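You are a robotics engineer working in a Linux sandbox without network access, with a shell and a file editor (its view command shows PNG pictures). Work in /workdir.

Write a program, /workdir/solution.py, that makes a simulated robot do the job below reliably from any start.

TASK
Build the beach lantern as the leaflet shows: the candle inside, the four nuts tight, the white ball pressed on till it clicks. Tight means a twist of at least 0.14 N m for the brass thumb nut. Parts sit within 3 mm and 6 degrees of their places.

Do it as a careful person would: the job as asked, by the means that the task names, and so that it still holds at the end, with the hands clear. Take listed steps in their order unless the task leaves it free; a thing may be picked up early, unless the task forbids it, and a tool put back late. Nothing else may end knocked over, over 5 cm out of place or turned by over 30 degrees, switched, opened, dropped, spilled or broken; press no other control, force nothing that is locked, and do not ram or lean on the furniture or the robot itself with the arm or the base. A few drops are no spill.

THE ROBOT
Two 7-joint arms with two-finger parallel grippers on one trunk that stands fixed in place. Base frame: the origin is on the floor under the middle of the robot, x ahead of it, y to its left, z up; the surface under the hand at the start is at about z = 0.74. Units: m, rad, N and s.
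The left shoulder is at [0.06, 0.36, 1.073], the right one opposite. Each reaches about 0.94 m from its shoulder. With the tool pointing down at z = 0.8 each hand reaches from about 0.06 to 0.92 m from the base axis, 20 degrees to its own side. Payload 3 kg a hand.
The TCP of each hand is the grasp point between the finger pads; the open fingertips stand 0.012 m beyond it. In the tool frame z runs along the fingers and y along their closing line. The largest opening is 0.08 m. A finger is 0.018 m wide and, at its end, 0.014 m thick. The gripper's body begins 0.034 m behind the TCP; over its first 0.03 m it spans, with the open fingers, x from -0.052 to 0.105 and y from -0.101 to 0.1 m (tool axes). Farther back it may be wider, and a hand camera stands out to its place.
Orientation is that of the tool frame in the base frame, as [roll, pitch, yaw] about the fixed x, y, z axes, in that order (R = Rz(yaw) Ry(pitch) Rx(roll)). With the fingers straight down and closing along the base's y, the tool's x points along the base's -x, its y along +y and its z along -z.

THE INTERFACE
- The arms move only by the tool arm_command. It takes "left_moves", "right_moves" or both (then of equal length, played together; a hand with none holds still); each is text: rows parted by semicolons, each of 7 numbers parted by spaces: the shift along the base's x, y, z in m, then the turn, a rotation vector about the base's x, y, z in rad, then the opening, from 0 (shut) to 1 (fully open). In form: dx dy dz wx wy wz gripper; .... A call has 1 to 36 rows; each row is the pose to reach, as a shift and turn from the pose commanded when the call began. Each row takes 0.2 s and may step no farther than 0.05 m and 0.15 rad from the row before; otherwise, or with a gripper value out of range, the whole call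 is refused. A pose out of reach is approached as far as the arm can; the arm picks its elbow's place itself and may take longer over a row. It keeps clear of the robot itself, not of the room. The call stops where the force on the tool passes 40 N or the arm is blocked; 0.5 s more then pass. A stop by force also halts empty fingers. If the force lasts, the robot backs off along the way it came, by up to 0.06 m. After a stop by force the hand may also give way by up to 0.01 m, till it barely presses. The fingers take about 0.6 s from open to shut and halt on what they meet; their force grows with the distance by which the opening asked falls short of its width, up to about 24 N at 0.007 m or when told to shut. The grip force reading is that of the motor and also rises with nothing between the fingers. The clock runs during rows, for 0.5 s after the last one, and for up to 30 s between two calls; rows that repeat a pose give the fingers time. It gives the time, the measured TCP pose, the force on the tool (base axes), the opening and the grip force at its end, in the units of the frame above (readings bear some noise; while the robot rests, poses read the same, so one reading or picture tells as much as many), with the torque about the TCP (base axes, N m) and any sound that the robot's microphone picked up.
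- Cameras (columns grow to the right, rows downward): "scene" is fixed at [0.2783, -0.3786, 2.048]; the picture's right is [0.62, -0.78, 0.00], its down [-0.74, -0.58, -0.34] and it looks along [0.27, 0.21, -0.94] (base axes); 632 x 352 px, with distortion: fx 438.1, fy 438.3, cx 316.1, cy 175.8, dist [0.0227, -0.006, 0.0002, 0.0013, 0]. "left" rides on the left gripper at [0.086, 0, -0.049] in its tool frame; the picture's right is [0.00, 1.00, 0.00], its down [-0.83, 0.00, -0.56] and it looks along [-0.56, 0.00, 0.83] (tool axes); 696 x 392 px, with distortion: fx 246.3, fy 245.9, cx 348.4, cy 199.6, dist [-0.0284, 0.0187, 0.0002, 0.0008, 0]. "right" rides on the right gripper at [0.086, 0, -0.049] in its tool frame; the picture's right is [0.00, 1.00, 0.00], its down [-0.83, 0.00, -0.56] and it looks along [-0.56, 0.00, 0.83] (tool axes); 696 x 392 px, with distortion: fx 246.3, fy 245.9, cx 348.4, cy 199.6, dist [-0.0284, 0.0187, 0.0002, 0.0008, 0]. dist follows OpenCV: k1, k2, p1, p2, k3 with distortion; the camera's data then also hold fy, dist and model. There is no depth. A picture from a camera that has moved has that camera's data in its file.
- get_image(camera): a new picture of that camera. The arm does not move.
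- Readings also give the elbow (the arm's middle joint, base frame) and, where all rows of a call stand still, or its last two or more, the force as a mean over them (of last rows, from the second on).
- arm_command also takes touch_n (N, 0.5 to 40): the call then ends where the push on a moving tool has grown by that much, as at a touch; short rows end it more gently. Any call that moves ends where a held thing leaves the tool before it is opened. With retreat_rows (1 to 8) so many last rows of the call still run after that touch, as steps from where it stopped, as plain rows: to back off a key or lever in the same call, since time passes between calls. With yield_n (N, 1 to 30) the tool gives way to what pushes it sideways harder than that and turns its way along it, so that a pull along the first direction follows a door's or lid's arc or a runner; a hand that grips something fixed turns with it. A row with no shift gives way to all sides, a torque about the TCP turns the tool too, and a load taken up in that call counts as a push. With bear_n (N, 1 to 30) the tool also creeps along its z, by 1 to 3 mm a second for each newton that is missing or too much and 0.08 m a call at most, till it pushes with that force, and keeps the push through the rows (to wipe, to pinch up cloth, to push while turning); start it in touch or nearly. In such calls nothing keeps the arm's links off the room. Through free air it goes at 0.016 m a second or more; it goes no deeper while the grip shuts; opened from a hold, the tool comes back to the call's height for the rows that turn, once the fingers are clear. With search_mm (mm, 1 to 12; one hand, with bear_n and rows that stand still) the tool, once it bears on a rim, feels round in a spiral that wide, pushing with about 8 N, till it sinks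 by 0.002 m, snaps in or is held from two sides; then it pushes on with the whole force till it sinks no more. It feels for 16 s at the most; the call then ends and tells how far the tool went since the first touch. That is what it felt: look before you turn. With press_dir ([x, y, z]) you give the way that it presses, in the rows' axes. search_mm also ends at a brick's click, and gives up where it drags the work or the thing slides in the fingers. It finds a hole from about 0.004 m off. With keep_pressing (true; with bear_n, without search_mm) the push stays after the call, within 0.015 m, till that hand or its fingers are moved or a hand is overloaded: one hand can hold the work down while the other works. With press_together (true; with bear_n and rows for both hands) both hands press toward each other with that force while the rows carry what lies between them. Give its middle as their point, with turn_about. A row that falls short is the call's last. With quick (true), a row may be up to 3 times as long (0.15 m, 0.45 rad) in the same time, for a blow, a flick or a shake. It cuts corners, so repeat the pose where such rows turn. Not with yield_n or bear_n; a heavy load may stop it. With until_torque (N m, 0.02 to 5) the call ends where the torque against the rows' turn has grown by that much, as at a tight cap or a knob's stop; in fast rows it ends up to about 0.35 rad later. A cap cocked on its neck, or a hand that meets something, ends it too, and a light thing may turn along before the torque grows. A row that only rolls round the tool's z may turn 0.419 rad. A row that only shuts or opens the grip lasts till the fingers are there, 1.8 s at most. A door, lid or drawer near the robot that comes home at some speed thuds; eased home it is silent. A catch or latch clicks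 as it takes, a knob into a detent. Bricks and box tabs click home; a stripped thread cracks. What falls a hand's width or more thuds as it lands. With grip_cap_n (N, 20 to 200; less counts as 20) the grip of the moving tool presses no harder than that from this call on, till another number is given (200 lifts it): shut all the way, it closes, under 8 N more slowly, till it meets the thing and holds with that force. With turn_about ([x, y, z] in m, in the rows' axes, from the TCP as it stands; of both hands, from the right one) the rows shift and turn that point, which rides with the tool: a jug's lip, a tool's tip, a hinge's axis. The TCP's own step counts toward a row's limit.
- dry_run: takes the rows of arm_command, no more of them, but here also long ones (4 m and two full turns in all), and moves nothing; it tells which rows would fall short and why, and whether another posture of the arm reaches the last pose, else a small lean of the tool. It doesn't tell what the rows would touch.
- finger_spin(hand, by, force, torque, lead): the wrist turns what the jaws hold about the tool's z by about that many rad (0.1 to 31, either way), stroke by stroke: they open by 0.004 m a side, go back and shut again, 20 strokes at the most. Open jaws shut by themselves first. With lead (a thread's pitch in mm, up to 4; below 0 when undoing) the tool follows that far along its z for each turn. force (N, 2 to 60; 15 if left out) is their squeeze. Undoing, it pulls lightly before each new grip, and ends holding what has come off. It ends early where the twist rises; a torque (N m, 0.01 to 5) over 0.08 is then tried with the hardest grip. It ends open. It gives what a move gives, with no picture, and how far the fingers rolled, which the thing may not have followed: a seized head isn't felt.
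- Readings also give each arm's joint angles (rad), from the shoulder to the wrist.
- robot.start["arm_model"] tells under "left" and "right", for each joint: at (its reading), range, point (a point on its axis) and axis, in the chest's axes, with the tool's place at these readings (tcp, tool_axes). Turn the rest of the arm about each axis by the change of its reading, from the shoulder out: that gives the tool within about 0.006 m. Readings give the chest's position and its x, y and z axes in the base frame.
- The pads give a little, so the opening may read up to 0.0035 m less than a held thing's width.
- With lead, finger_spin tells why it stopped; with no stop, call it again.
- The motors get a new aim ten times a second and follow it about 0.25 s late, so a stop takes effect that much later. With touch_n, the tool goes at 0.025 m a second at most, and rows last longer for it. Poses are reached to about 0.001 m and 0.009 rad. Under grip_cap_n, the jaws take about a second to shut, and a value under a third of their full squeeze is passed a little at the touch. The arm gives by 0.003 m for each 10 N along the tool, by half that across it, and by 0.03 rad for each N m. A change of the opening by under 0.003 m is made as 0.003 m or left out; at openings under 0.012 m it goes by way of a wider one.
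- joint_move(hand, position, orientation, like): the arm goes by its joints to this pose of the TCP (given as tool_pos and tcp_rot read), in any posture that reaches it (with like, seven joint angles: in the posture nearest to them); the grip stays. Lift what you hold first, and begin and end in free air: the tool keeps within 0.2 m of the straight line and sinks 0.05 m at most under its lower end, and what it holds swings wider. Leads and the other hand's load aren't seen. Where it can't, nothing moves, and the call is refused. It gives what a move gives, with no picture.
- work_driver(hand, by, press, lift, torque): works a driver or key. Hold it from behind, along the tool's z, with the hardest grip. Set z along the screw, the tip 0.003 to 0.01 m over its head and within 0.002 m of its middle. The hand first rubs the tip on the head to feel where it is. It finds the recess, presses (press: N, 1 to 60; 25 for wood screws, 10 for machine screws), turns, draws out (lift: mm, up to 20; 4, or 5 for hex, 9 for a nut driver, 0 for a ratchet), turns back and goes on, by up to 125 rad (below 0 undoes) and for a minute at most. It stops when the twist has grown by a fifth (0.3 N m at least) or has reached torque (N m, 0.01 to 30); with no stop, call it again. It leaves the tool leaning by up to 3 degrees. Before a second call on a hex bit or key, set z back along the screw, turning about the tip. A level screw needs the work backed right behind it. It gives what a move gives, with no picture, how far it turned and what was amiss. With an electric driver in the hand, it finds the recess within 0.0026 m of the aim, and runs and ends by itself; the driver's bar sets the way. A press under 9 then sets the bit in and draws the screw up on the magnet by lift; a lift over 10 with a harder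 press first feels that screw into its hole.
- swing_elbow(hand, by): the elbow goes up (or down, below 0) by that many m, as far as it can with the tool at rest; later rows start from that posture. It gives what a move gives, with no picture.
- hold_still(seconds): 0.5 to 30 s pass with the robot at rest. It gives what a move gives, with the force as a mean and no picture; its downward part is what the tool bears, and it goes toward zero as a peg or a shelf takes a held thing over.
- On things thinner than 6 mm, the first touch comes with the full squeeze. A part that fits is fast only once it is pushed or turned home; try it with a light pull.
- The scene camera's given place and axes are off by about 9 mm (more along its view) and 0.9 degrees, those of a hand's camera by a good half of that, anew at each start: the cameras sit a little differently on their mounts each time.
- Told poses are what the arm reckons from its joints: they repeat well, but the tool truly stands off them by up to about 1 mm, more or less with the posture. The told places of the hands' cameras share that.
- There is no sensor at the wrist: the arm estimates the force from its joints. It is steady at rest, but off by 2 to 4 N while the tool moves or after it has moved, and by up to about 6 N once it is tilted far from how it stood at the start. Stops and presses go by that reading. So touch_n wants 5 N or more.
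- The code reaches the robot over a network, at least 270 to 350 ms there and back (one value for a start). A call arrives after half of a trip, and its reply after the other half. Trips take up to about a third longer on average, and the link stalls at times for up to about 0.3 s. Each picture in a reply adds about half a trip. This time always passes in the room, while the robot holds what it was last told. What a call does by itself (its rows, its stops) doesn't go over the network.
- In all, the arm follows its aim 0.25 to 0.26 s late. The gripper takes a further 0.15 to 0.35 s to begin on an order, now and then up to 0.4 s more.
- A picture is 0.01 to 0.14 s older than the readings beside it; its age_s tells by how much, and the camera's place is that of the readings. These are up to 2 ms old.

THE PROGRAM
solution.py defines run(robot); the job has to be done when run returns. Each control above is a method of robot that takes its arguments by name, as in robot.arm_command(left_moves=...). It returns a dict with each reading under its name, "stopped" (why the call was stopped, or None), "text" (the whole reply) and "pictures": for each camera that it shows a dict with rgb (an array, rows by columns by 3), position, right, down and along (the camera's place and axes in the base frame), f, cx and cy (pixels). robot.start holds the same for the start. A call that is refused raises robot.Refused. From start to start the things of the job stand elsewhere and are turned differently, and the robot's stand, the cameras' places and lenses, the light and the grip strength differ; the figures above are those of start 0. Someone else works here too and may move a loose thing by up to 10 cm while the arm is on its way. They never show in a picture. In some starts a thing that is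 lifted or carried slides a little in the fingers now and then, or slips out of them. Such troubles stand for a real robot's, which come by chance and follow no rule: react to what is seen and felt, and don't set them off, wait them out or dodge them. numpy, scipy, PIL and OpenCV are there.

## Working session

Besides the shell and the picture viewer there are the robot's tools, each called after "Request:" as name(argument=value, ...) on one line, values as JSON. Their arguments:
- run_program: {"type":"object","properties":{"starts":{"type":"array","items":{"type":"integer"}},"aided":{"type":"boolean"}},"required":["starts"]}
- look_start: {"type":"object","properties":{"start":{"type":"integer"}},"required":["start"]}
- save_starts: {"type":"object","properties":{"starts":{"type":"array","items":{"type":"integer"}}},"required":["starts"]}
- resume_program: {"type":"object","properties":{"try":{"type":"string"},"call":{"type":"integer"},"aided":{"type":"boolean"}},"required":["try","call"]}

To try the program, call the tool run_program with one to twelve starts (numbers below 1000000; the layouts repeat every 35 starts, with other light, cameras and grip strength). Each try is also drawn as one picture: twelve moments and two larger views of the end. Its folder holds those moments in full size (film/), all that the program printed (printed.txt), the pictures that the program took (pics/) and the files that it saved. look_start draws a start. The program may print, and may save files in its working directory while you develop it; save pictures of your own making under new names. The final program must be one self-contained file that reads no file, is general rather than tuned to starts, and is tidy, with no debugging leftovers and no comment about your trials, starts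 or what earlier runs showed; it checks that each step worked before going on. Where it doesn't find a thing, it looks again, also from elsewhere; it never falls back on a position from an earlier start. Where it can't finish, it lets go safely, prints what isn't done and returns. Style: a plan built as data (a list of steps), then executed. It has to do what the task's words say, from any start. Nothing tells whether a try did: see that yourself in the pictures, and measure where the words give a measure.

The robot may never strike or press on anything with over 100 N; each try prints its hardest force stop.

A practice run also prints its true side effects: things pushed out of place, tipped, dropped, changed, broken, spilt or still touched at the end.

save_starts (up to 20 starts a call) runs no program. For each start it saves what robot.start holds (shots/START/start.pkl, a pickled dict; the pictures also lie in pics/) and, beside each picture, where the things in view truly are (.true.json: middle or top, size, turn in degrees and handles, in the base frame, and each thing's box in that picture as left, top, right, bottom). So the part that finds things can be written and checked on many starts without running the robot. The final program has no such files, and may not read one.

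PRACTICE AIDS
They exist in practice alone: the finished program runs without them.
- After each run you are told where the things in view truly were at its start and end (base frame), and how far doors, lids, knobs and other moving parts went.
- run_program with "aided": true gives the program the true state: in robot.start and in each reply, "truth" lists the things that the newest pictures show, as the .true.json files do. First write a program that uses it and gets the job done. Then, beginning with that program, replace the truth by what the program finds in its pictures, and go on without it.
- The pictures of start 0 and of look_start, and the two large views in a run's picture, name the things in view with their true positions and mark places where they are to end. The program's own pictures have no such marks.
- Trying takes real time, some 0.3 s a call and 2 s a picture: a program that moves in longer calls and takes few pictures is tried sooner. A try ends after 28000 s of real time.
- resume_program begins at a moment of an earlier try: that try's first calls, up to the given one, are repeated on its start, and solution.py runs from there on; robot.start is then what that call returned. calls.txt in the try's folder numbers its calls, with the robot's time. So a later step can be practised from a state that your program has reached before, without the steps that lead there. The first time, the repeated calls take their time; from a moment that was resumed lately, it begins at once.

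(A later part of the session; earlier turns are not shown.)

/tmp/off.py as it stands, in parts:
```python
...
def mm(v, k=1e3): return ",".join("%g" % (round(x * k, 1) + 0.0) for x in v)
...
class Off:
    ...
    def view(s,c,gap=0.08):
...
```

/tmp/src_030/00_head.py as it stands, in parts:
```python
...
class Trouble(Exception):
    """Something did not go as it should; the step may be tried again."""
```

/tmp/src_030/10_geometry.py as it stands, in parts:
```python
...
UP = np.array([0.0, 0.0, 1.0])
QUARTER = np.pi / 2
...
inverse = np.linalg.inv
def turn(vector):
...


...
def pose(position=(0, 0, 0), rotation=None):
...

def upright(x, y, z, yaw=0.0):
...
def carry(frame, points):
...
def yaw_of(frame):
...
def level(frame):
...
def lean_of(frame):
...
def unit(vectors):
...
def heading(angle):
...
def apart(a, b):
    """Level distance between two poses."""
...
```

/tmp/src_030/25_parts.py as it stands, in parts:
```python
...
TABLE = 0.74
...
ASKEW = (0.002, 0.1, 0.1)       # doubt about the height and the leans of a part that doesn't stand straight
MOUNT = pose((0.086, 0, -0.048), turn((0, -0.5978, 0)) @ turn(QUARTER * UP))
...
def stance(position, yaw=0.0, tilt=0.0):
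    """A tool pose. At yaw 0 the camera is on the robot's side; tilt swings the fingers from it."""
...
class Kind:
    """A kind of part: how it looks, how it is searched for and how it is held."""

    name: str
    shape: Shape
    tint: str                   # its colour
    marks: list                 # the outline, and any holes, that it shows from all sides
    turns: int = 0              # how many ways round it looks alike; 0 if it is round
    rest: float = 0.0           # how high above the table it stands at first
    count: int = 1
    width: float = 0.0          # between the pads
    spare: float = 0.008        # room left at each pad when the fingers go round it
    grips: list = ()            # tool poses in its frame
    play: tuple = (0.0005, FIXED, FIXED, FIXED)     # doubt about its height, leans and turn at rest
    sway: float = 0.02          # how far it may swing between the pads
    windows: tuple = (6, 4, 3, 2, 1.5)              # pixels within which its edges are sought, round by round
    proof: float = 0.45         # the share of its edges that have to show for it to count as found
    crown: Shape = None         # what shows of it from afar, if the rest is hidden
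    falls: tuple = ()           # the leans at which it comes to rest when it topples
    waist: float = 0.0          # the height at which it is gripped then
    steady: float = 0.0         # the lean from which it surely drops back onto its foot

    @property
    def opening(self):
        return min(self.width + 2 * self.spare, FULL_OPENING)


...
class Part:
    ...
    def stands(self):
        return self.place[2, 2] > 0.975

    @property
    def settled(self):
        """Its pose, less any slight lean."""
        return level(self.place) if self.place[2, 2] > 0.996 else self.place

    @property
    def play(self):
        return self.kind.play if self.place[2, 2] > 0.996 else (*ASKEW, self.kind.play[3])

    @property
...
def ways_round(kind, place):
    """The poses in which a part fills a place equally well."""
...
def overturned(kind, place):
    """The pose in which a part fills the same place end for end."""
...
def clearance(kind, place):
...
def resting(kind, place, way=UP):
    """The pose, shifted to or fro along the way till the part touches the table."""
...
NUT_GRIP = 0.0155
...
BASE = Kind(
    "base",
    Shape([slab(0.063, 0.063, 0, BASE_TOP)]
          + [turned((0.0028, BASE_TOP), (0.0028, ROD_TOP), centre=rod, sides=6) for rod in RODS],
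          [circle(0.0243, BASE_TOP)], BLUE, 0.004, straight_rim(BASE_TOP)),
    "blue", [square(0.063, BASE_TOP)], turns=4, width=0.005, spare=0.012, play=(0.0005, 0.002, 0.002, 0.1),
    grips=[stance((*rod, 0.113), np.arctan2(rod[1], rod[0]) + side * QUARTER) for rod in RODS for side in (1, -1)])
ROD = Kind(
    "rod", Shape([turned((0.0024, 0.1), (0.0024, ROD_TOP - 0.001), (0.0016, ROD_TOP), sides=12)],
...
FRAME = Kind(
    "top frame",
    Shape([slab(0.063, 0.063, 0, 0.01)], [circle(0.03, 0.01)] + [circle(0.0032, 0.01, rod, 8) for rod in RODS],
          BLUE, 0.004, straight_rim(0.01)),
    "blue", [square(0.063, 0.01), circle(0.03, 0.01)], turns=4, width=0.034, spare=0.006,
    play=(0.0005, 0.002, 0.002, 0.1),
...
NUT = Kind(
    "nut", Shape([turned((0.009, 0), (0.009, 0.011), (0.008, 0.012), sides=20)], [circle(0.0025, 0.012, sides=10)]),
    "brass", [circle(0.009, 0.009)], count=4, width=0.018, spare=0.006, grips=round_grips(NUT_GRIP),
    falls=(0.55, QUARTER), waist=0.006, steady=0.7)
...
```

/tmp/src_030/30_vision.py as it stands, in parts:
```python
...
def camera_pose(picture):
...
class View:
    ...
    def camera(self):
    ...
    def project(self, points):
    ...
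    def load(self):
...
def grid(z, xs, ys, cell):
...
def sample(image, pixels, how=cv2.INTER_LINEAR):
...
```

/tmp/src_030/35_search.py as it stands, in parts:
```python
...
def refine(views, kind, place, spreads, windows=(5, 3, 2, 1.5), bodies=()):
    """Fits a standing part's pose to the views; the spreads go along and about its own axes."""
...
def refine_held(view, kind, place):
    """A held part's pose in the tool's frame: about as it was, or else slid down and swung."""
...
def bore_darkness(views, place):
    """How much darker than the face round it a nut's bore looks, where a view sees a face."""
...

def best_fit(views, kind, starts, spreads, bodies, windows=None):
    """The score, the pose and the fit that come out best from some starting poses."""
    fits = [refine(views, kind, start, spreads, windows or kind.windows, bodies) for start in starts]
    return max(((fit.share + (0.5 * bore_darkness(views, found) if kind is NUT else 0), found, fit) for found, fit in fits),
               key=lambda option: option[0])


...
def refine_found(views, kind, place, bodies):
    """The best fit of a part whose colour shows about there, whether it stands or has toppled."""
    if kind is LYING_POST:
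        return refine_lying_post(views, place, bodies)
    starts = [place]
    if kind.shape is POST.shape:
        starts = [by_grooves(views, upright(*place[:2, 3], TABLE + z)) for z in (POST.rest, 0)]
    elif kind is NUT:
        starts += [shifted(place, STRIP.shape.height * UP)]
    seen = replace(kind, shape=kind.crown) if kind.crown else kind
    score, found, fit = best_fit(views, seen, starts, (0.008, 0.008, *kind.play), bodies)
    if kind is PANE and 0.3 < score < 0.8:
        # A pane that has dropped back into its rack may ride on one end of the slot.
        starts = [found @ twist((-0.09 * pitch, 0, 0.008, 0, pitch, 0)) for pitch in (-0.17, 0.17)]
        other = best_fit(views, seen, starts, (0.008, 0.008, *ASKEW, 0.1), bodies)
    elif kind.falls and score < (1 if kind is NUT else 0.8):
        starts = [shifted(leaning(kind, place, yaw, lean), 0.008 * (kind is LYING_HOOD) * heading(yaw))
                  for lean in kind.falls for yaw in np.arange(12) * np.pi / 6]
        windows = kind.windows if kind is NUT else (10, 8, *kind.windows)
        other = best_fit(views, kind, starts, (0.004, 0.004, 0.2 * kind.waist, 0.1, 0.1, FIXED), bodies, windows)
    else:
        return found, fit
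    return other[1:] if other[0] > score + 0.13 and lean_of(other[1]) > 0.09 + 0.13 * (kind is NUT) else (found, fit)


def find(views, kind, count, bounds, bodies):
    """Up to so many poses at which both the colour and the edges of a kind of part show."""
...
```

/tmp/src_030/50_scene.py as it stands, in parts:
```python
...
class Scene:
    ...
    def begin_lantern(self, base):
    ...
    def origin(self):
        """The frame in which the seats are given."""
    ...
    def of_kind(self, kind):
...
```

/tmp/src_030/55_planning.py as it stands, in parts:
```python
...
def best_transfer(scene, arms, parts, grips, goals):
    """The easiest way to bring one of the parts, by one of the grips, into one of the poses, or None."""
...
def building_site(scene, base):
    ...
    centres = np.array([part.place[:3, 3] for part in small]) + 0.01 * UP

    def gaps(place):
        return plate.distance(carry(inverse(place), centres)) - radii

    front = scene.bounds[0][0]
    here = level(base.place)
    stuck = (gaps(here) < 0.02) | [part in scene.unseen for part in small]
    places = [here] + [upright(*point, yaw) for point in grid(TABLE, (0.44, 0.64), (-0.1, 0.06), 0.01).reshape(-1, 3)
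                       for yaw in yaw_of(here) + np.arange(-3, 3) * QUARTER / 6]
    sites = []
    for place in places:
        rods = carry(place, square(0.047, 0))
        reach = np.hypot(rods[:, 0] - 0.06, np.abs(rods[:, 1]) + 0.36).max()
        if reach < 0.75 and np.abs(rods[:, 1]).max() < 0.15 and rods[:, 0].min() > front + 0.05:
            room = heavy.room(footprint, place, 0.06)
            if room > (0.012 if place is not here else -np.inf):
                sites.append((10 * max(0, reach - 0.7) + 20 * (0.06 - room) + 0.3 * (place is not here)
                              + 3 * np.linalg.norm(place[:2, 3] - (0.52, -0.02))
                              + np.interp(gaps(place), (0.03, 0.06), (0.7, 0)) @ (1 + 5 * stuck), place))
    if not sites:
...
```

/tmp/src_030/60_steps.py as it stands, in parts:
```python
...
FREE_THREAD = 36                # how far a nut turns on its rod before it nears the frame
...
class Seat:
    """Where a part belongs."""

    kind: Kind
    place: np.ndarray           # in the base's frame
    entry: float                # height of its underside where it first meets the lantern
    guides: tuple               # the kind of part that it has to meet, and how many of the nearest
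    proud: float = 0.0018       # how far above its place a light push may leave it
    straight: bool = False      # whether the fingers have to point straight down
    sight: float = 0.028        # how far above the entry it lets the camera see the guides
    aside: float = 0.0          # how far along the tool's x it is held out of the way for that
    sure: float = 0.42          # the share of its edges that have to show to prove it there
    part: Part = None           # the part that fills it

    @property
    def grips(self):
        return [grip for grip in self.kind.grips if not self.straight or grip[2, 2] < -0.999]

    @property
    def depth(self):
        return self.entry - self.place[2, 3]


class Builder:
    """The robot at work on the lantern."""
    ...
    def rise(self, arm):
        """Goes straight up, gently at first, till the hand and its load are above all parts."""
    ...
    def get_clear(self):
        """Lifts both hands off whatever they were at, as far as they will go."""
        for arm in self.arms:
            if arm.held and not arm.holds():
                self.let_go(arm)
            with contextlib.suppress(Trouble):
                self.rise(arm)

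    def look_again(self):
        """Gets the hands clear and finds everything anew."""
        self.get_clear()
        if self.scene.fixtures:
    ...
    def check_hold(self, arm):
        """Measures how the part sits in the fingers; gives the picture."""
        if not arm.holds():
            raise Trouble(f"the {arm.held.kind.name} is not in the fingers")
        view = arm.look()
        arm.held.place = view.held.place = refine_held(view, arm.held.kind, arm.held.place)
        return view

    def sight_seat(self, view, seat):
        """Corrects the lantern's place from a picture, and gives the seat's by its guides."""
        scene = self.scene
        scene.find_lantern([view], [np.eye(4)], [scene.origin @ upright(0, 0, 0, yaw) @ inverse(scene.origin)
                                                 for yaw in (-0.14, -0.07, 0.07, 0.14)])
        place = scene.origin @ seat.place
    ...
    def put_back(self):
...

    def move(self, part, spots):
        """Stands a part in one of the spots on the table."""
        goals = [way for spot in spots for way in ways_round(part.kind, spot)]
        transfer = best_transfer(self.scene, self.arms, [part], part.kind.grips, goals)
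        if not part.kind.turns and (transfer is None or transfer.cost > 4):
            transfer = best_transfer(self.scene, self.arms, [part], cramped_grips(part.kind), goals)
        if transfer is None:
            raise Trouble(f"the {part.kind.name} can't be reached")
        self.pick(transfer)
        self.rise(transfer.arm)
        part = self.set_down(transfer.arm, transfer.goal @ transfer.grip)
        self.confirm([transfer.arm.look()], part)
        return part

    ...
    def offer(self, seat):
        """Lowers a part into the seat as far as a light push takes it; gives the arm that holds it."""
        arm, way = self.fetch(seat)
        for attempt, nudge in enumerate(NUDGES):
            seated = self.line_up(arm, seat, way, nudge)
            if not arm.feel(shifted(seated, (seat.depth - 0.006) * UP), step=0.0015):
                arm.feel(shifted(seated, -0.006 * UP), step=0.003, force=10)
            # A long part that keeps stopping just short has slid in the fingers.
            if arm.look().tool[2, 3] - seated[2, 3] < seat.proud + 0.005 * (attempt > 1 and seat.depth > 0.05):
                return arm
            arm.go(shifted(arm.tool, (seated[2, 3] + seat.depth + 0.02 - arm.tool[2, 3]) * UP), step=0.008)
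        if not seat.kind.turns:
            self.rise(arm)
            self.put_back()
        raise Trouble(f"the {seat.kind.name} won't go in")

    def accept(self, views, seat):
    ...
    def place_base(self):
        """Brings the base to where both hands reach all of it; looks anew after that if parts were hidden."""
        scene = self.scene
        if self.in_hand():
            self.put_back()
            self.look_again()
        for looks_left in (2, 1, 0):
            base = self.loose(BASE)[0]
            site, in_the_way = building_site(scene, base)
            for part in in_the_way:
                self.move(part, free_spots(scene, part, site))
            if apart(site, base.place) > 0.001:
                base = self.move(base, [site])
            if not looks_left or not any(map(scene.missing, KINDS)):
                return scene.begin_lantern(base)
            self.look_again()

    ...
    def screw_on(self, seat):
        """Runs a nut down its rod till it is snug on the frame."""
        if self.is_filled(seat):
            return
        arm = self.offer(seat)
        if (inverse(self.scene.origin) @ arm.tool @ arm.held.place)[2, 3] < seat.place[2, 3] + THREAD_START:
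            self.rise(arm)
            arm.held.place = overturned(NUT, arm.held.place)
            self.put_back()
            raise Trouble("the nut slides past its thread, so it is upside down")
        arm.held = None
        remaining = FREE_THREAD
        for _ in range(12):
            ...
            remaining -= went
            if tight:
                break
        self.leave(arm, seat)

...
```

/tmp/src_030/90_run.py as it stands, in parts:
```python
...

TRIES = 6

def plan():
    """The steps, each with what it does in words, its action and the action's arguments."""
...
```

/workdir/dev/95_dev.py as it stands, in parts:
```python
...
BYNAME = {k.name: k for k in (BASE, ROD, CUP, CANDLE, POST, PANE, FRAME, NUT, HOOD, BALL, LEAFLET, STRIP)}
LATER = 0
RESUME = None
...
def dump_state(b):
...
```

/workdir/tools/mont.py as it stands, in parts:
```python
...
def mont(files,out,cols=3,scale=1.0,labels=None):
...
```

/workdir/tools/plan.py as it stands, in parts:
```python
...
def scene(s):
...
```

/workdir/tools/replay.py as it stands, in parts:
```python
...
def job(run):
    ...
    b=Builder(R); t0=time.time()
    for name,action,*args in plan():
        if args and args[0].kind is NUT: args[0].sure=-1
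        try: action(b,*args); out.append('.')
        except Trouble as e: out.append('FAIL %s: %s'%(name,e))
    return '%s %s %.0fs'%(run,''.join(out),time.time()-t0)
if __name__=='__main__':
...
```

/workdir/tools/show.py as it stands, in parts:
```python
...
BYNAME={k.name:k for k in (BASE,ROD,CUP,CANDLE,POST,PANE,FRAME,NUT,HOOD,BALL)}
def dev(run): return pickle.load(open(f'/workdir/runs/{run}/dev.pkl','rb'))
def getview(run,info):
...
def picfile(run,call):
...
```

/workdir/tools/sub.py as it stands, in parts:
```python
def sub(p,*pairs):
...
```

View /workdir/view/a.png

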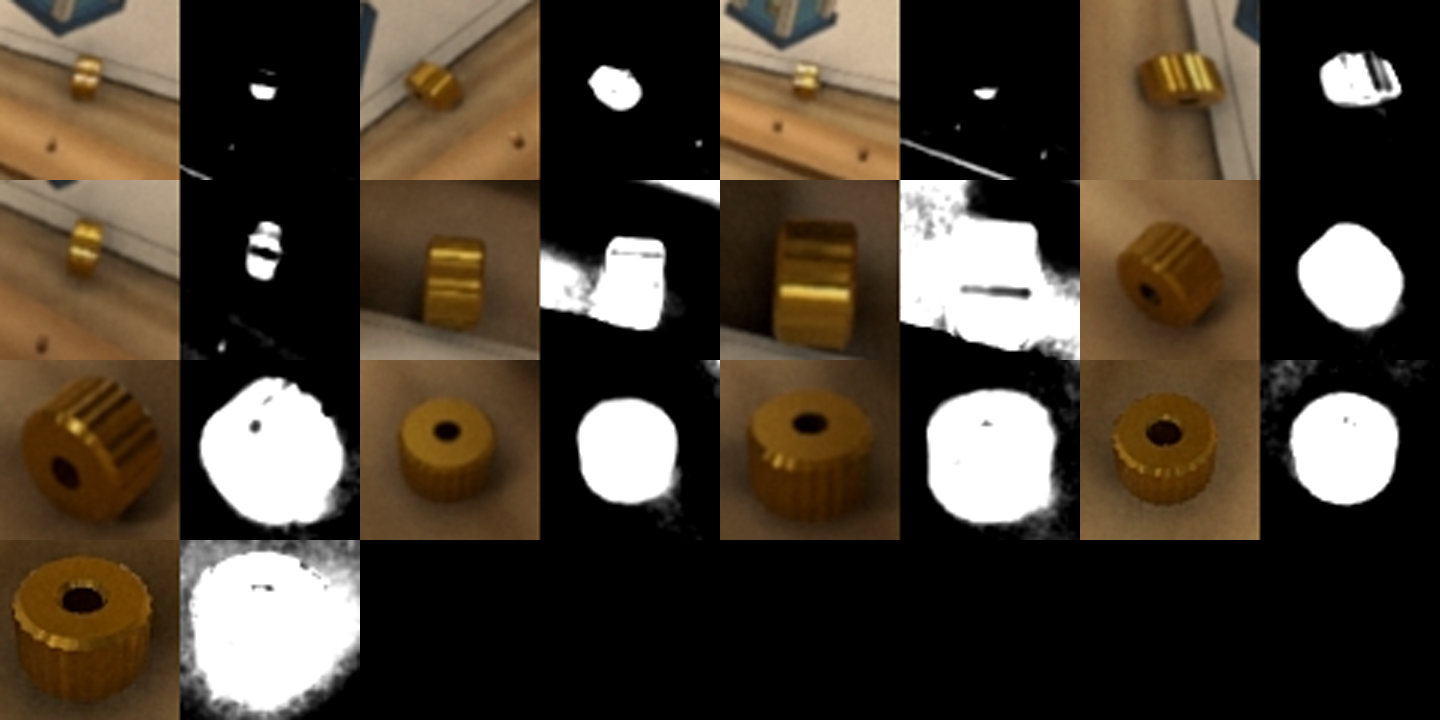

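```bash
cd /workdir; cat > /tmp/e2.py <<'EOF'
exec(open('/workdir/tools/sub.py').read())
sub('25_parts.py',
'''    sway: float = 0.02          # how far it may swing between the pads
''','''    slack: float = 0.09         # the lean up to which it is gripped as if it stood straight
    sway: float = 0.02          # how far it may swing between the pads
''',
'''        return self.place[2, 2] > 0.975

    @property
    def settled(self):
        """Its pose, less any slight lean."""
        return level(self.place) if self.place[2, 2] > 0.996 else self.place

    @property
    def play(self):
        return self.kind.play if self.place[2, 2] > 0.996 else (*ASKEW, self.kind.play[3])
''','''        """Whether it is taken as it is, without being stood up first."""
        return lean_of(self.place) < 0.22 or not self.kind.waist

    @property
    def askew(self):
        return lean_of(self.place) > self.kind.slack

    @property
    def settled(self):
        """Its pose, less any slight lean."""
        return self.place if self.askew else level(self.place)

    @property
    def play(self):
        return (*ASKEW, self.kind.play[3]) if self.askew else self.kind.play
''',
'''width=0.005, spare=0.012, play=(0.0005, 0.002, 0.002, 0.1),
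''','''width=0.005, spare=0.012,
    play=(0.0005, 0.002, 0.002, 0.1), slack=0.035,
''',
'''    play=(0.0005, 0.002, 0.002, 0.1),
    grips=[stance(0.046''','''    play=(0.0005, 0.002, 0.002, 0.1), slack=0.035,
    grips=[stance(0.046''')
sub('35_search.py',
'''    elif kind.falls and score''','''    elif kind in (BASE, FRAME) and score < 0.8:
        # A plate that has been dropped may have come to lie on something.
        starts = [resting(kind, found @ pose(rotation=turn(lean * heading(yaw))))
                  for lean in (0.12, 0.35) for yaw in np.arange(6) * np.pi / 3]
        other = best_fit(views, kind, starts, (0.008, 0.008, 0.006, 0.1, 0.1, 0.1), bodies, (12, 8, *kind.windows))
    elif kind.falls and score''',
'''lean_of(other[1]) > 0.09 + 0.13 * (kind is NUT)''','''lean_of(other[1]) > kind.slack + 0.13 * (kind is NUT)''')
sub('55_planning.py',
'''    places = [here] + [upright(*point, yaw) for point in grid(TABLE, (0.44, 0.64), (-0.1, 0.06), 0.01).reshape(-1, 3)
                       for yaw in yaw_of(here) + np.arange(-3, 3) * QUARTER / 6]
    sites = []
    for place in places:
''','''    others = [upright(*point, yaw) for point in grid(TABLE, (0.44, 0.64), (-0.1, 0.06), 0.01).reshape(-1, 3)
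              for yaw in yaw_of(here) + np.arange(-3, 3) * QUARTER / 6]
    sites = []
    for place in others if base.askew else [here] + others:
''')
sub('60_steps.py','''            if apart(site, base.place) > 0.001:''','''            if base.askew or apart(site, base.place) > 0.001:''')
sub('90_run.py','TRIES = 6','TRIES = 12')
EOF
python3 /tmp/e2.py; cat src/10_geometry.py | sed -n 20,75p
cat > /tmp/f1.py <<'EOF'
exec(open('/tmp/off.py').read())
o=Off('031_start216')
C=[c for c in o.calls if c>292]
sets=[C[0:9],C[10:19],C[20:29],C[30:39],C[39:48]]
for S,close in zip([o.calls[:9]]+sets,[None,C[9],C[19],C[29],None,C[48]]):
    V=[o.view(c) for c in S]; t0=time.time()
    for p in find(V,FRAME,1,((0.65,0.95),(-0.55,0.3)),[]):
        print(S[0],mm(Part(FRAME,p).middle),'lean %.3f az %.0f yaw %.1f'%(lean_of(p),np.degrees(np.arctan2(p[1,2],p[0,2])),np.degrees(yaw_of(p))),'sh %.2f clear %.1f'%(refine(V,FRAME,p,[1e-6]*6,(1.5,))[1].share,1e3*clearance(FRAME,p)),'%.0fs'%(time.time()-t0))
        if close:
            q,fit=refine([o.view(close,0.046)],FRAME,p,(0.004,0.004,*Part(FRAME,p).play),(8,5,3,2,1.5))
            print('   close',mm(Part(FRAME,q).middle),'lean %.3f sh %.2f clear %.1f'%(lean_of(q),fit.share,1e3*clearance(FRAME,q)))
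EOF
cat > /tmp/n2.py <<'EOF'
exec(open('/tmp/off.py').read())
for run in sorted(glob.glob('/workdir/runs/02[268]_*/dev.pkl')):
    run=run.split('/')[-2]; out=[]
    for f in dev(run)['fits']:
        if f[0]=='held' and f[2]=='nut':
            try: out.append(bore_darkness([getview(run,f[1][0])],f[4]))
            except Exception as e: pass
    if out: print(run,len(out),np.sort(out)[:4],np.median(out).round(2))
o=Off('031_start215')
for c in (476,478,657,659,666,803,805):
    v=o.view(c,0.018); p=refine_held(v,NUT,inverse(stance(NUT_GRIP*UP))); print(c,round(bore_darkness([v],v.tool@p),2),end='; ')
EOF
python3 /tmp/f1.py > /tmp/f1.txt 2>&1 & python3 /tmp/n2.py; wait; echo; cat /tmp/f1.txt
```

```text
def pose(position=(0, 0, 0), rotation=None):
    result = np.eye(4)
    result[:3, 3] = position
    if rotation is not None:
        result[:3, :3] = rotation
    return result


def upright(x, y, z, yaw=0.0):
    return pose((x, y, z), turn(yaw * UP))


def twist(six):
    return pose(six[:3], turn(six[3:]))


def shifted(frame, shift):
    return pose(frame[:3, 3] + shift, frame[:3, :3])


def carry(frame, points):
    return np.asarray(points) @ frame[:3, :3].T + frame[:3, 3]


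def yaw_of(frame):
    return np.arctan2(frame[1, 0], frame[0, 0])


def level(frame):
    return upright(*frame[:3, 3], yaw_of(frame))


def lean_of(frame):
    return np.arccos(np.clip(frame[2, 2], -1, 1))


def wrapped(angle, period=2 * np.pi):
    return (angle + period / 2) % period - period / 2


def unit(vectors):
    return vectors / (np.linalg.norm(vectors, axis=-1, keepdims=True) + 1e-12)


def dot(a, b):
    return (a * b).sum(axis=-1)


def heading(angle):
    return np.array([np.cos(angle), np.sin(angle), 0.0])


def apart(a, b):
    """Level distance between two poses."""
    return np.linalg.norm(a[:2, 3] - b[:2, 3])

022_start44 8 [0.639 0.643 0.66  0.661] 0.66
022_start56 10 [0.626 0.63  0.631 0.633] 0.64
022_start60 10 [0.63  0.63  0.634 0.64 ] 0.65
022_start62 8 [0.634 0.634 0.634 0.643] 0.65
022_start66 8 [0.648 0.649 0.65  0.652] 0.66
022_start67 8 [0.586 0.607 0.625 0.637] 0.65
022_start70 8 [0.596 0.615 0.64  0.641] 0.65
022_start71 8 [0.6   0.606 0.638 0.64 ] 0.65
022_start75 8 [0.629 0.632 0.645 0.648] 0.65
022_start99 8 [0.642 0.642 0.65  0.653] 0.66
026_start142 10 [0.598 0.604 0.604 0.607] 0.61
026_start145 8 [0.62  0.625 0.632 0.64 ] 0.65
026_start146 8 [0.606 0.611 0.614 0.617] 0.64
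026_start148 8 [0.629 0.639 0.639 0.64 ] 0.64
026_start152 14 [0.645 0.646 0.649 0.651] 0.65
026_start154 8 [0.633 0.645 0.646 0.646] 0.65
026_start158 8 [0.631 0.632 0.646 0.649] 0.65
026_start160 8 [0.614 0.624 0.629 0.634] 0.64
026_start163 8 [0.618 0.63  0.63  0.632] 0.64
026_start166 16 [0.628 0.635 0.635 0.636] 0.64
026_start171 8 [0.62  0.637 0.652 0.653] 0.66
026_start173 8 [0.619 0.634 0.654 0.655] 0.66
476 0.66; 478 0.66; 657 -0.09; 659 -0.15; 666 0.14; 803 0.6; 805 0.62; 
cal 0.8971086739780658
4 837.6,-237.5,744.6 lean 0.001 az 113 yaw -0.1 sh 0.93 clear -0.5 0s
297 753.5,-154.3,756.4 lean 0.191 az -84 yaw 7.5 sh 0.92 clear -0.8 3s
   close 752.8,-153.6,756.6 lean 0.186 sh 0.83 clear -0.3
326 753.6,-154.3,757 lean 0.190 az -85 yaw 7.4 sh 0.93 clear -0.3 3s
   close 752.7,-153.5,756.5 lean 0.187 sh 0.84 clear -0.4
354 753.4,-154.5,756.6 lean 0.189 az -84 yaw 7.4 sh 0.87 clear -0.4 3s
   close 752.8,-153.6,756.5 lean 0.187 sh 0.87 clear -0.4
383 753.4,-154.3,756.4 lean 0.191 az -84 yaw 7.5 sh 0.92 clear -0.7 3s
407 753.4,-154.4,757.1 lean 0.190 az -85 yaw 7.4 sh 0.94 clear -0.3 3s
   close 753.4,-153.5,756.2 lean 0.192 sh 0.78 clear -0.9
```

```bash
cd /workdir; cat > /tmp/n3.py <<'EOF'
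exec(open('/tmp/off.py').read())
import json
G=grid(NUT.shape.height,(-0.009,0.00901),(-0.009,0.00901),0.0002)
def face(v,p):
    # turned so that rows run away from the camera
    d=carry(inverse(p),v.camera[:3,3]); q=p@upright(0,0,0,np.arctan2(d[1],d[0]))
    return sample(v.light,v.project(carry(q,G)),cv2.INTER_CUBIC)
D=[]
def devrun(run):
    out=[]
    for f in dev(run)['fits']:
        if f[0]=='held' and f[2]=='nut':
            v=getview(run,f[1][0]); out.append((run,v.call,face(v,f[4])))
    return out
def finalrun(run):
    o=Off(run); out=[]; files=[picfile(run,c) for c in o.calls]
    T=[camera_pose(json.load(open(f[:-4]+'.json')))@inverse(MOUNT) for f in files]
    for k,(c,t) in enumerate(zip(o.calls,T)):
        if k+2<len(T) and 0.913<t[2,3]<0.921 and 0.905<T[k+1][2,3]<0.912 and 0.893<T[k+2][2,3]<0.900 and t[2,2]<-0.999:
            v=o.view(c,0.018); p=refine_held(v,NUT,inverse(stance(NUT_GRIP*UP)))
            if bore_darkness([v],v.tool@p)>0.35: out.append((run,c,face(v,v.tool@p)))
    return out
def job(run):
    try: return devrun(run) if os.path.exists(f'/workdir/runs/{run}/dev.pkl') else finalrun(run)
    except Exception as e: print(run,repr(e)); return []
import multiprocessing as mp
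runs=[r.split('/')[-1] for r in sorted(glob.glob('/workdir/runs/02[2689]_*')+glob.glob('/workdir/runs/031_*')+glob.glob('/workdir/runs/018_*'))]
D=sum(mp.Pool(2).map(job,runs,1),[]); pickle.dump(D,open('/tmp/faces.pkl','wb')); print(len(D))
EOF
time python3 /tmp/n3.py 2>&1 | grep -v "^cal" | tail -8
cat > /tmp/n4.py <<'EOF'
exec(open('/tmp/off.py').read())
D=pickle.load(open('/tmp/faces.pkl','rb'))
seen={}
for r,c,f in D: seen.setdefault(r,[]).append((c,f))
pick=[(r,)+L[0] for r,L in seen.items()][::2]+[(r,c,f) for r,c,f in D if (r=='026_start145' or r=='031_start215' and c in(803,893))]
ims=[cv2.resize(np.clip((np.maximum(f,0)/np.percentile(f,90))**(1/2.2)*200,0,255).astype('u1')[...,::-1],(150,150)) for r,c,f in pick]
mont(ims,'/workdir/view/a.png',9,1.0,['%s:%d'%(r[9:],c) for r,c,f in pick])
EOF
python3 /tmp/n4.py
```

```text
299
real	1m9.271s
user	2m11.603s
sys	0m1.724s
```

View /workdir/view/a.png

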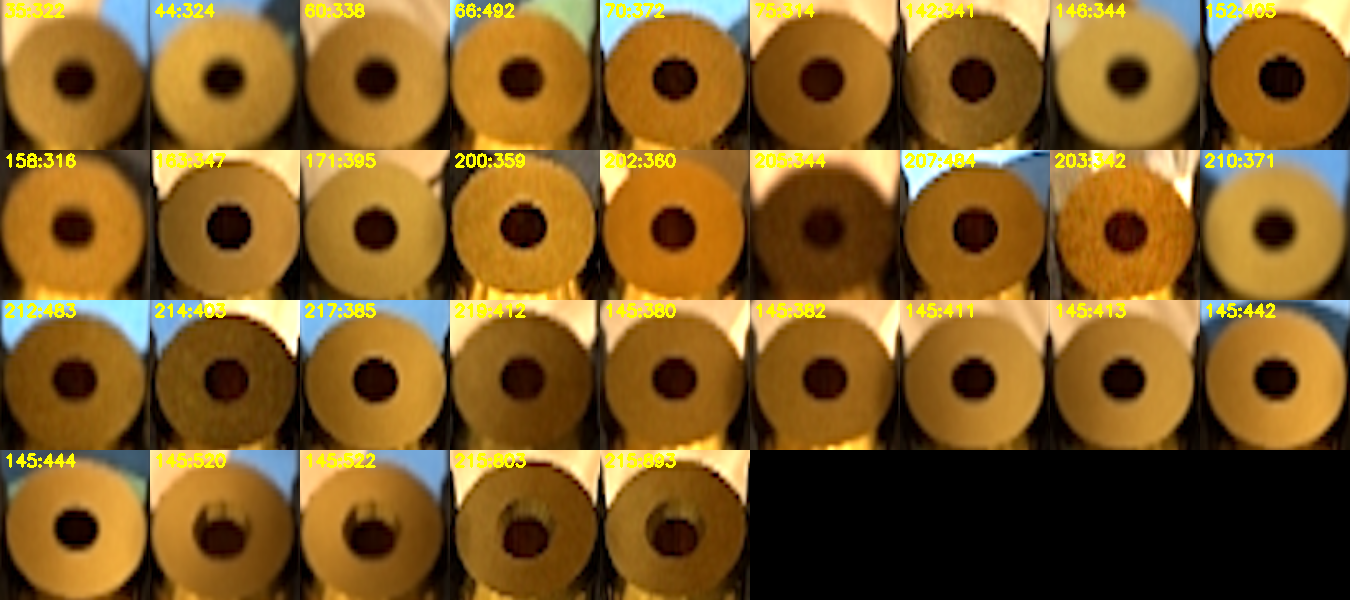

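```bash
cd /workdir; cat > /tmp/n5.py <<'EOF'
exec(open('/tmp/off.py').read())
D=pickle.load(open('/tmp/faces.pkl','rb'))
G=grid(0,(-0.009,0.00901),(-0.009,0.00901),0.0002)
def feat(f):
    L=f.sum(-1); r=np.linalg.norm(G,axis=-1)
    shade=L/np.median(L[(r>0.005)&(r<0.006)])
    dark=(shade<0.25)&(r<0.005)
    if not dark.any(): return (9,9,9,9)
    c=G[dark].mean(0); d=G-c; q=np.linalg.norm(d,axis=-1)
    out=[c[0]*1e3]
    for a,b in((0.003,0.0042),(0.0034,0.0045),(0.003,0.005)):
        band=(q>a)&(q<b)
        far,near=(shade[band&(s*d[...,0]>0.4*q)] for s in(-1,1))
        out.append(np.abs(np.log(far+0.05)-np.median(np.log(far+0.05))).mean()-np.abs(np.log(near+0.05)-np.median(np.log(near+0.05))).mean())
    return out
F=np.array([feat(f) for r,c,f in D])
pos=np.array([(r=='026_start145' and c>=520) or (r=='031_start215' and c>800) for r,c,f in D])
print('pos',pos.sum(),F[pos].min(0),np.median(F[pos],0),F[pos].max(0))
print('neg',(~pos).sum(),F[~pos].min(0),np.median(F[~pos],0),np.percentile(F[~pos],97,axis=0),F[~pos].max(0))
for j in range(4):
    k=np.argsort(-F[:,j]*~pos)[:6]; print(j,[(D[i][0][9:],D[i][1],round(F[i,j],3)) for i in k])
EOF
python3 /tmp/n5.py
```

```text
pos 14 [-0.006  0.145  0.12   0.125] [1.153 0.219 0.191 0.184] [1.544 0.279 0.238 0.217]
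neg 285 [-0.55  -0.057 -0.072 -0.075] [0.563 0.008 0.001 0.005] [0.77  0.038 0.026 0.032] [1.107 0.089 0.081 0.11 ]
0 [('75', 464, np.float64(1.107)), ('75', 462, np.float64(1.047)), ('35', 404, np.float64(0.932)), ('35', 431, np.float64(0.894)), ('203', 342, np.float64(0.856)), ('35', 458, np.float64(0.809))]
1 [('201', 613, np.float64(0.089)), ('142', 374, np.float64(0.067)), ('145', 382, np.float64(0.06)), ('145', 380, np.float64(0.051)), ('35', 413, np.float64(0.05)), ('163', 413, np.float64(0.047))]
2 [('201', 613, np.float64(0.081)), ('75', 462, np.float64(0.07)), ('145', 382, np.float64(0.069)), ('142', 374, np.float64(0.064)), ('75', 464, np.float64(0.058)), ('203', 375, np.float64(0.051))]
3 [('75', 462, np.float64(0.11)), ('75', 464, np.float64(0.11)), ('201', 613, np.float64(0.085)), ('145', 382, np.float64(0.057)), ('142', 374, np.float64(0.05)), ('203', 375, np.float64(0.046))]
```

```bash
cd /workdir; cat > /tmp/e3.py <<'EOF'
exec(open('/workdir/tools/sub.py').read())
sub('35_search.py','''def best_fit(''','''def shows_countersink(view, place):
    """Whether a nut has its underside up: the countersink there streaks the face beyond the dark bore."""
    offsets = grid(0, (-0.007, 0.007), (-0.007, 0.007), 0.0002)
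    middle = carry(place, NUT.shape.height * UP)
    light = sample(view.light, view.project(middle + offsets), cv2.INTER_CUBIC).sum(axis=-1)
    radii = np.linalg.norm(offsets, axis=-1)
    shade = np.maximum(light / np.median(light[(radii > 0.005) & (radii < 0.006)]), 0)
    bore = (shade < max(0.25, 1.1 * shade[radii < 0.003].min() + 0.01)) & (radii < 0.005)
    offsets -= offsets[bore].mean(axis=0)
    ring = np.abs(np.linalg.norm(offsets, axis=-1) - 0.0036) < 0.0006
    beyond = unit(offsets) @ unit((middle - view.camera[:3, 3]) * (1, 1, 0))
    far, near = (np.log(shade[ring & (side * beyond > 0.4)] + 0.05) for side in (1, -1))
    return np.abs(far - np.median(far)).mean() - np.abs(near - np.median(near)).mean() > 0.12


def best_fit(''')
sub('60_steps.py',
'''    part: Part = None           # the part that fills it
''','''    part: Part = None           # the part that fills it
    refusals: int = 0           # how often a part would not go in
''',
'''        arm.held.place = view.held.place = refine_held(view, arm.held.kind, arm.held.place)
        return view
''','''        arm.held.place = view.held.place = refine_held(view, arm.held.kind, arm.held.place)
        if arm.held.kind is NUT:
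            if bore_darkness([view], view.tool @ arm.held.place) < 0.35:
                self.give_back(arm, "the nut sits askew in the fingers")
            if shows_countersink(view, view.tool @ arm.held.place):
                self.give_back(arm, "the nut is upside down", overturn=True)
        return view
''',
'''    def move(self, part, spots):''','''    def give_back(self, arm, trouble, overturn=False):
        """Puts back a part that won't do as it is held, perhaps to be turned over, and ends the try."""
        self.rise(arm)
        if overturn:
            arm.held.place = overturned(arm.held.kind, arm.held.place)
        self.put_back()
        raise Trouble(trouble)

    def move(self, part, spots):''',
'''        if not seat.kind.turns:
            self.rise(arm)
            self.put_back()
        raise Trouble(f"the {seat.kind.name} won't go in")
''','''        seat.refusals += 1
        trouble = f"the {seat.kind.name} won't go in"
        if not seat.kind.turns:
            self.give_back(arm, trouble, overturn=seat.kind is NUT and seat.refusals % 2 == 0)
        raise Trouble(trouble)
''',
'''            self.rise(arm)
            arm.held.place = overturned(NUT, arm.held.place)
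            self.put_back()
            raise Trouble("the nut slides past its thread, so it is upside down")
''','''            self.give_back(arm, "the nut slides past its thread, so it is upside down", overturn=True)
''')
EOF
python3 /tmp/e3.py
cat > /tmp/n6.py <<'EOF'
exec(open('/tmp/off.py').read())
import json
D=pickle.load(open('/tmp/faces.pkl','rb')); res={}
for run in sorted({d[0] for d in D}):
    calls=[d[1] for d in D if d[0]==run]
    if os.path.exists(f'/workdir/runs/{run}/dev.pkl'):
        L=[(f[1][0][0],shows_countersink(getview(run,f[1][0]),f[4])) for f in dev(run)['fits'] if f[0]=='held' and f[2]=='nut']
    else:
        o=Off(run); L=[]
        for c in calls:
            v=o.view(c,0.018); L.append((c,shows_countersink(v,v.tool@refine_held(v,NUT,inverse(stance(NUT_GRIP*UP))))))
    if any(x for c,x in L): print(run,[(c,int(x)) for c,x in L])
run='031_start218'
for l in open(f'/workdir/runs/{run}/calls.txt'):
    c=int(l.split()[0])
    if 'spin' in l:
        try:
            f=picfile(run,c+1); t=camera_pose(json.load(open(f[:-4]+'.json')))@inverse(MOUNT)
            print('%d%s %.0f,%.0f,%.1f/%.0f'%(c,'L' if 'left' in f else 'R',*t[:3,3]*1e3,np.degrees(np.arctan2(-t[0,1],t[1,1]))),end=' | ')
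        except Exception as e: pass
EOF
python3 /tmp/n6.py
```

```text
026_start145 [(380, 0), (382, 0), (411, 0), (413, 0), (442, 0), (444, 0), (520, 1), (522, 1)]
031_start215 [(415, 0), (476, 0), (803, 1), (812, 1), (821, 1), (830, 1), (839, 1), (848, 1), (893, 1), (902, 1), (911, 1), (920, 1), (929, 1), (938, 1)]
333L 451,27,888.2/154 | 337L 451,35,885.9/155 | 341L 451,35,885.5/-151 | 367R 546,-59,890.0/113 | 390R 449,-58,887.8/-66 | 394R 449,-59,884.9/-65 | 398R 449,-59,885.7/28 | 402R 449,-59,885.7/19 | 425R 546,33,889.0/-88 | 429R 548,33,888.9/-88 | 433R 548,33,888.3/-60 | 446R 454,37,885.7/53 | 459L 545,-61,885.4/-98 | 463L 545,-61,885.0/-98 | 467L 545,-61,885.4/-98 | 471L 545,-61,886.0/-98 | 475L 546,-62,885.9/170 | 479L 546,-62,885.3/-98 | 483L 546,-62,885.7/-98 | 487L 546,-62,885.3/-98 | 491L 546,-62,886.2/-98 | 495L 546,-63,886.5/170 | 499L 547,-63,885.7/-98 | 503L 547,-63,886.2/-98 | 507L 546,-63,886.4/-98 | 511L 547,-63,885.8/-98 | 515L 547,-63,885.6/170 | 519L 547,-64,885.3/-98 | 523L 547,-64,886.0/-99 | 527L 547,-64,885.9/-99 | 531L 547,-64,885.9/-99 | 535L 546,-63,886.1/170 | 569L 548,-61,886.0/-98 | 573L 548,-62,885.7/-98 | 577L 547,-62,885.7/-98 | 581L 548,-62,885.8/-98 | 585L 549,-66,885.3/170 | 589L 548,-66,885.7/-98 | 593L 549,-66,885.9/-98 | 597L 549,-65,885.7/-98 | 601L 549,-65,885.3/-98 | 605L 548,-65,885.5/170 | 609L 549,-66,885.2/-98 | 613L 549,-66,885.9/-98 | 617L 548,-67,885.7/-98 | 621L 549,-67,885.9/-98 | 625L 549,-66,885.9/170 | 629L 549,-66,885.4/-99 | 633L 549,-66,885.4/-99 | 637L 549,-66,885.6/-99 | 641L 549,-67,885.4/-99 | 645L 549,-66,885.7/169 | 679L 551,-67,885.9/-98 | 683L 551,-68,885.9/-98 | 687L 551,-67,885.7/-98 | 691L 550,-68,886.5/-98 | 695L 550,-67,885.8/170 | 699L 551,-66,885.9/-98 | 703L 551,-66,886.0/-98 | 707L 551,-67,885.6/-98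 | 711L 551,-66,885.8/-98 | 715L 551,-67,885.2/170 | 719L 551,-67,885.9/-98 | 723L 551,-67,885.6/-98 | 727L 551,-67,885.8/-98 | 731L 551,-67,885.7/-98 | 735L 551,-68,885.6/-99 | 745L 457,-70,885.9/-87 | 757R 550,28,885.9/40 | 
```

```bash
cd /workdir; python3 - <<'EOF'
exec(open('/workdir/tools/sub.py').read())
sub('60_steps.py','''            if tight:
                break
''','''            if tight and remaining < FREE_THREAD / 3:
                break
''')
sub('/workdir/tools/replay.py',"    for name,action,*args in plan():\n","    for name,action,*args in plan()[:UPTO]:\n","import json\n","import json\nUPTO=int(os.environ.get('UPTO',99))\n",
"    return '%s %s %.0fs'","""    if UPTO<99:
        d=open('/workdir/dev/95_dev.py').read(); exec(d[d.index('def dump_state'):d.index('def load_state')],globals())
        st=dump_state(b); st['arms']=[{k:a[k] for k in('mount_error','wood')} for a in st['arms']]
        os.makedirs(f'/workdir/runs/state_{run}',exist_ok=True); pickle.dump(dict(states={UPTO:(0,st)}),open(f'/workdir/runs/state_{run}/dev.pkl','wb'))
    return '%s %s %.0fs'""")
EOF
UPTO=12 python3 tools/replay.py 031_start216 &
cat > /tmp/f2.py <<'EOF'
exec(open('/workdir/tools/plan.py').read().split("if __name__")[0])
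rng=np.random.default_rng(0); out=[]
for k in range(40):
    b=Builder(R); sc=b.scene=scene(6); base=sc.of_kind(BASE)[0]; base.place=upright(0.52,-0.02,TABLE,rng.uniform(0,1.5)); sc.begin_lantern(base)
    sc.loose=[]; lean=rng.choice([0.06,0.1,0.19,0.3]); 
    while True:
        x,y=rng.uniform(0.55,0.82),rng.uniform(-0.4,-0.1)
        if np.hypot(x-0.52,y+0.02)>0.17: break
    p=Part(FRAME,resting(FRAME,upright(x,y,0,rng.uniform(0,6))@pose(rotation=turn(lean*heading(rng.uniform(0,6)))))); sc.loose=[p]
    t=best_transfer(sc,b.arms,[p],FRAME.grips,ways_round(FRAME,sc.origin@pose(0.12*UP)))
    out.append('%.2f,%.2f/%.2f:%s'%(x,y,lean,'%.1f'%t.cost if t else 'NONE'))
print(' '.join(out))
EOF
python3 /tmp/f2.py; wait
```

```text
0.56,-0.40/0.19:1.3 0.75,-0.24/0.10:0.3 0.70,-0.31/0.10:0.4 0.73,-0.21/0.30:1.1 0.74,-0.20/0.30:1.1 0.74,-0.24/0.30:0.9 0.65,-0.23/0.06:0.3 0.66,-0.13/0.30:1.3 0.76,-0.33/0.10:0.4 0.59,-0.26/0.30:1.1 0.60,-0.37/0.19:0.9 0.65,-0.37/0.10:0.4 0.68,-0.27/0.10:0.4 0.67,-0.17/0.30:1.0 0.75,-0.19/0.06:0.2 0.80,-0.11/0.10:0.7 0.79,-0.15/0.30:1.1 0.80,-0.32/0.30:1.1 0.75,-0.22/0.19:0.6 0.75,-0.25/0.06:0.2 0.64,-0.27/0.19:0.7 0.61,-0.36/0.06:0.4 0.70,-0.31/0.30:1.0 0.81,-0.29/0.30:1.4 0.66,-0.13/0.30:1.2 0.77,-0.40/0.06:0.3 0.74,-0.12/0.19:0.7 0.65,-0.27/0.10:0.3 0.79,-0.25/0.06:0.2 0.77,-0.20/0.10:0.4 0.62,-0.36/0.19:0.6 0.66,-0.13/0.30:1.1 0.69,-0.37/0.30:1.1 0.76,-0.11/0.19:0.6 0.60,-0.23/0.10:0.4 0.68,-0.18/0.19:0.8 0.57,-0.28/0.19:0.5 0.76,-0.13/0.19:0.8 0.72,-0.25/0.06:0.2 0.74,-0.26/0.30:0.8
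031_start216 ............ 40s
```

```bash
cd /workdir; cat > /tmp/x1.py <<'EOF'

_say = run
def run(robot):
    print({k: v for k, v in robot.start.items() if k.startswith(("stop", "hardest", "heard"))})
    _say(robot)
EOF
python3 tools/build.py from=state_031_start216:12 stop=14; sed -i 's/^LATER = 0/LATER = 291/' solution.py; cat /tmp/x1.py >> solution.py; python3 -m py_compile solution.py
```

```text
resume state_031_start216 call 0
```

Request:
resume_program(try="031_start216", call=291)

```text
start 216: the program crashed; ended at 844 s after 81 calls; force stops 1, the hardest at 40 N; side effects: none; picture: runs/032_start216/film.png
truly, at the start (base frame, m): lantern base middle [0.58, -0.068, 0.809], turned -110.0 degrees; grooved post middle [0.723, 0.102, 0.802], turned -91.0 degrees; sea-glass pane middle [0.821, 0.14, 0.795], turned -1.0 degrees; grooved post middle [0.725, 0.152, 0.802], turned -91.0 degrees; sea-glass pane middle [0.822, 0.19, 0.795], turned -1.0 degrees; grooved post middle [0.726, 0.202, 0.802], turned -91.0 degrees; sea-glass pane middle [0.823, 0.24, 0.795], turned -1.0 degrees; grooved post middle [0.727, 0.252, 0.802], turned -91.0 degrees; sea-glass pane middle [0.825, 0.29, 0.795], turned -1.0 degrees; brass candle cup middle [0.644, 0.091, 0.749], turned -42.0 degrees; cream votive candle middle [0.69, -0.268, 0.769], turned 91.0 degrees; top frame middle [0.838, -0.237, 0.745], turned -90.0 degrees; copper hood middle [0.882, -0.402, 0.768], turned 122.0 degrees; brass thumb nut middle [0.809, -0.098, 0.746], turned -158.0 degrees; brass thumb nut middle [0.694, -0.079, 0.746], turned 61.0 degrees; brass thumb nut middle [0.633, -0.182, 0.746], turned -94.0 degrees
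truly, at the end (base frame, m): lantern base middle [0.52, -0.019, 0.809], turned -65.0 degrees; grooved post middle [0.458, 0.004, 0.808], turned -65.0 degrees; sea-glass pane middle [0.501, 0.024, 0.809], turned -156.0 degrees; grooved post middle [0.499, -0.081, 0.808], turned 25.0 degrees; sea-glass pane middle [0.564, 0.001, 0.809], turned -65.0 degrees; grooved post middle [0.543, 0.043, 0.808], turned -154.0 degrees; sea-glass pane middle [0.542, -0.061, 0.809], turned -155.0 degrees; grooved post middle [0.583, -0.041, 0.808], turned 115.0 degrees; sea-glass pane middle [0.478, -0.039, 0.809], turned -64.0 degrees; cream votive candle middle [0.519, -0.02, 0.788], turned 115.0 degrees; top frame middle [0.521, -0.018, 0.865], turned -65.0 degrees; copper hood middle [0.882, -0.402, 0.768], turned 122.0 degrees; brass thumb nut middle [0.809, -0.098, 0.746], turned -158.0 degrees; brass thumb nut middle [0.694, -0.079, 0.746], turned 61.0 degrees; brass thumb nut middle [0.633, -0.182, 0.746], turned -94.0 degrees; brass thumb nut middle [0.647, -0.377, 0.746], turned -62.0 degrees
{'stopped': 'stopped in row 7 (right hand): the held thing left the tool; the commanded pose is now the measured one', 'heard': 'thud', 'stops so far': '1, the hardest at 40 N', 'stopped in row 7 (right hand)': 'the held thing left the tool; the commanded pose is now the measured one'}
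Could not lay the top frame on: the hand met something on its way to the top frame.
Traceback (most recent call last):
  File "solution.py", line 2183, in run
    _say(robot)
    ~~~~^^^^^^^
  File "solution.py", line 2177, in run
    _run(Counted(robot))
    ~~~~^^^^^^^^^^^^^^^^
  File "solution.py", line 2017, in run
    if not carry_out(robot, builder, *step):
           ~~~~~~~~~^^^^^^^^^^^^^^^^^^^^^^^
  File "solution.py", line 2006, in carry_out
    action(builder, *arguments)
    ~~~~~~^^^^^^^^^^^^^^^^^^^^^
  File "solution.py", line 2154, in step
    pickle.dump(DEV, open("dev.pkl", "wb"))
    ~~~~~~~~~~~^^^^^^^^^^^^^^^^^^^^^^^^^^^^
_pickle.PicklingError: Can't pickle <class '<run_path>.Part'>: import of module '<run_path>' failed
```

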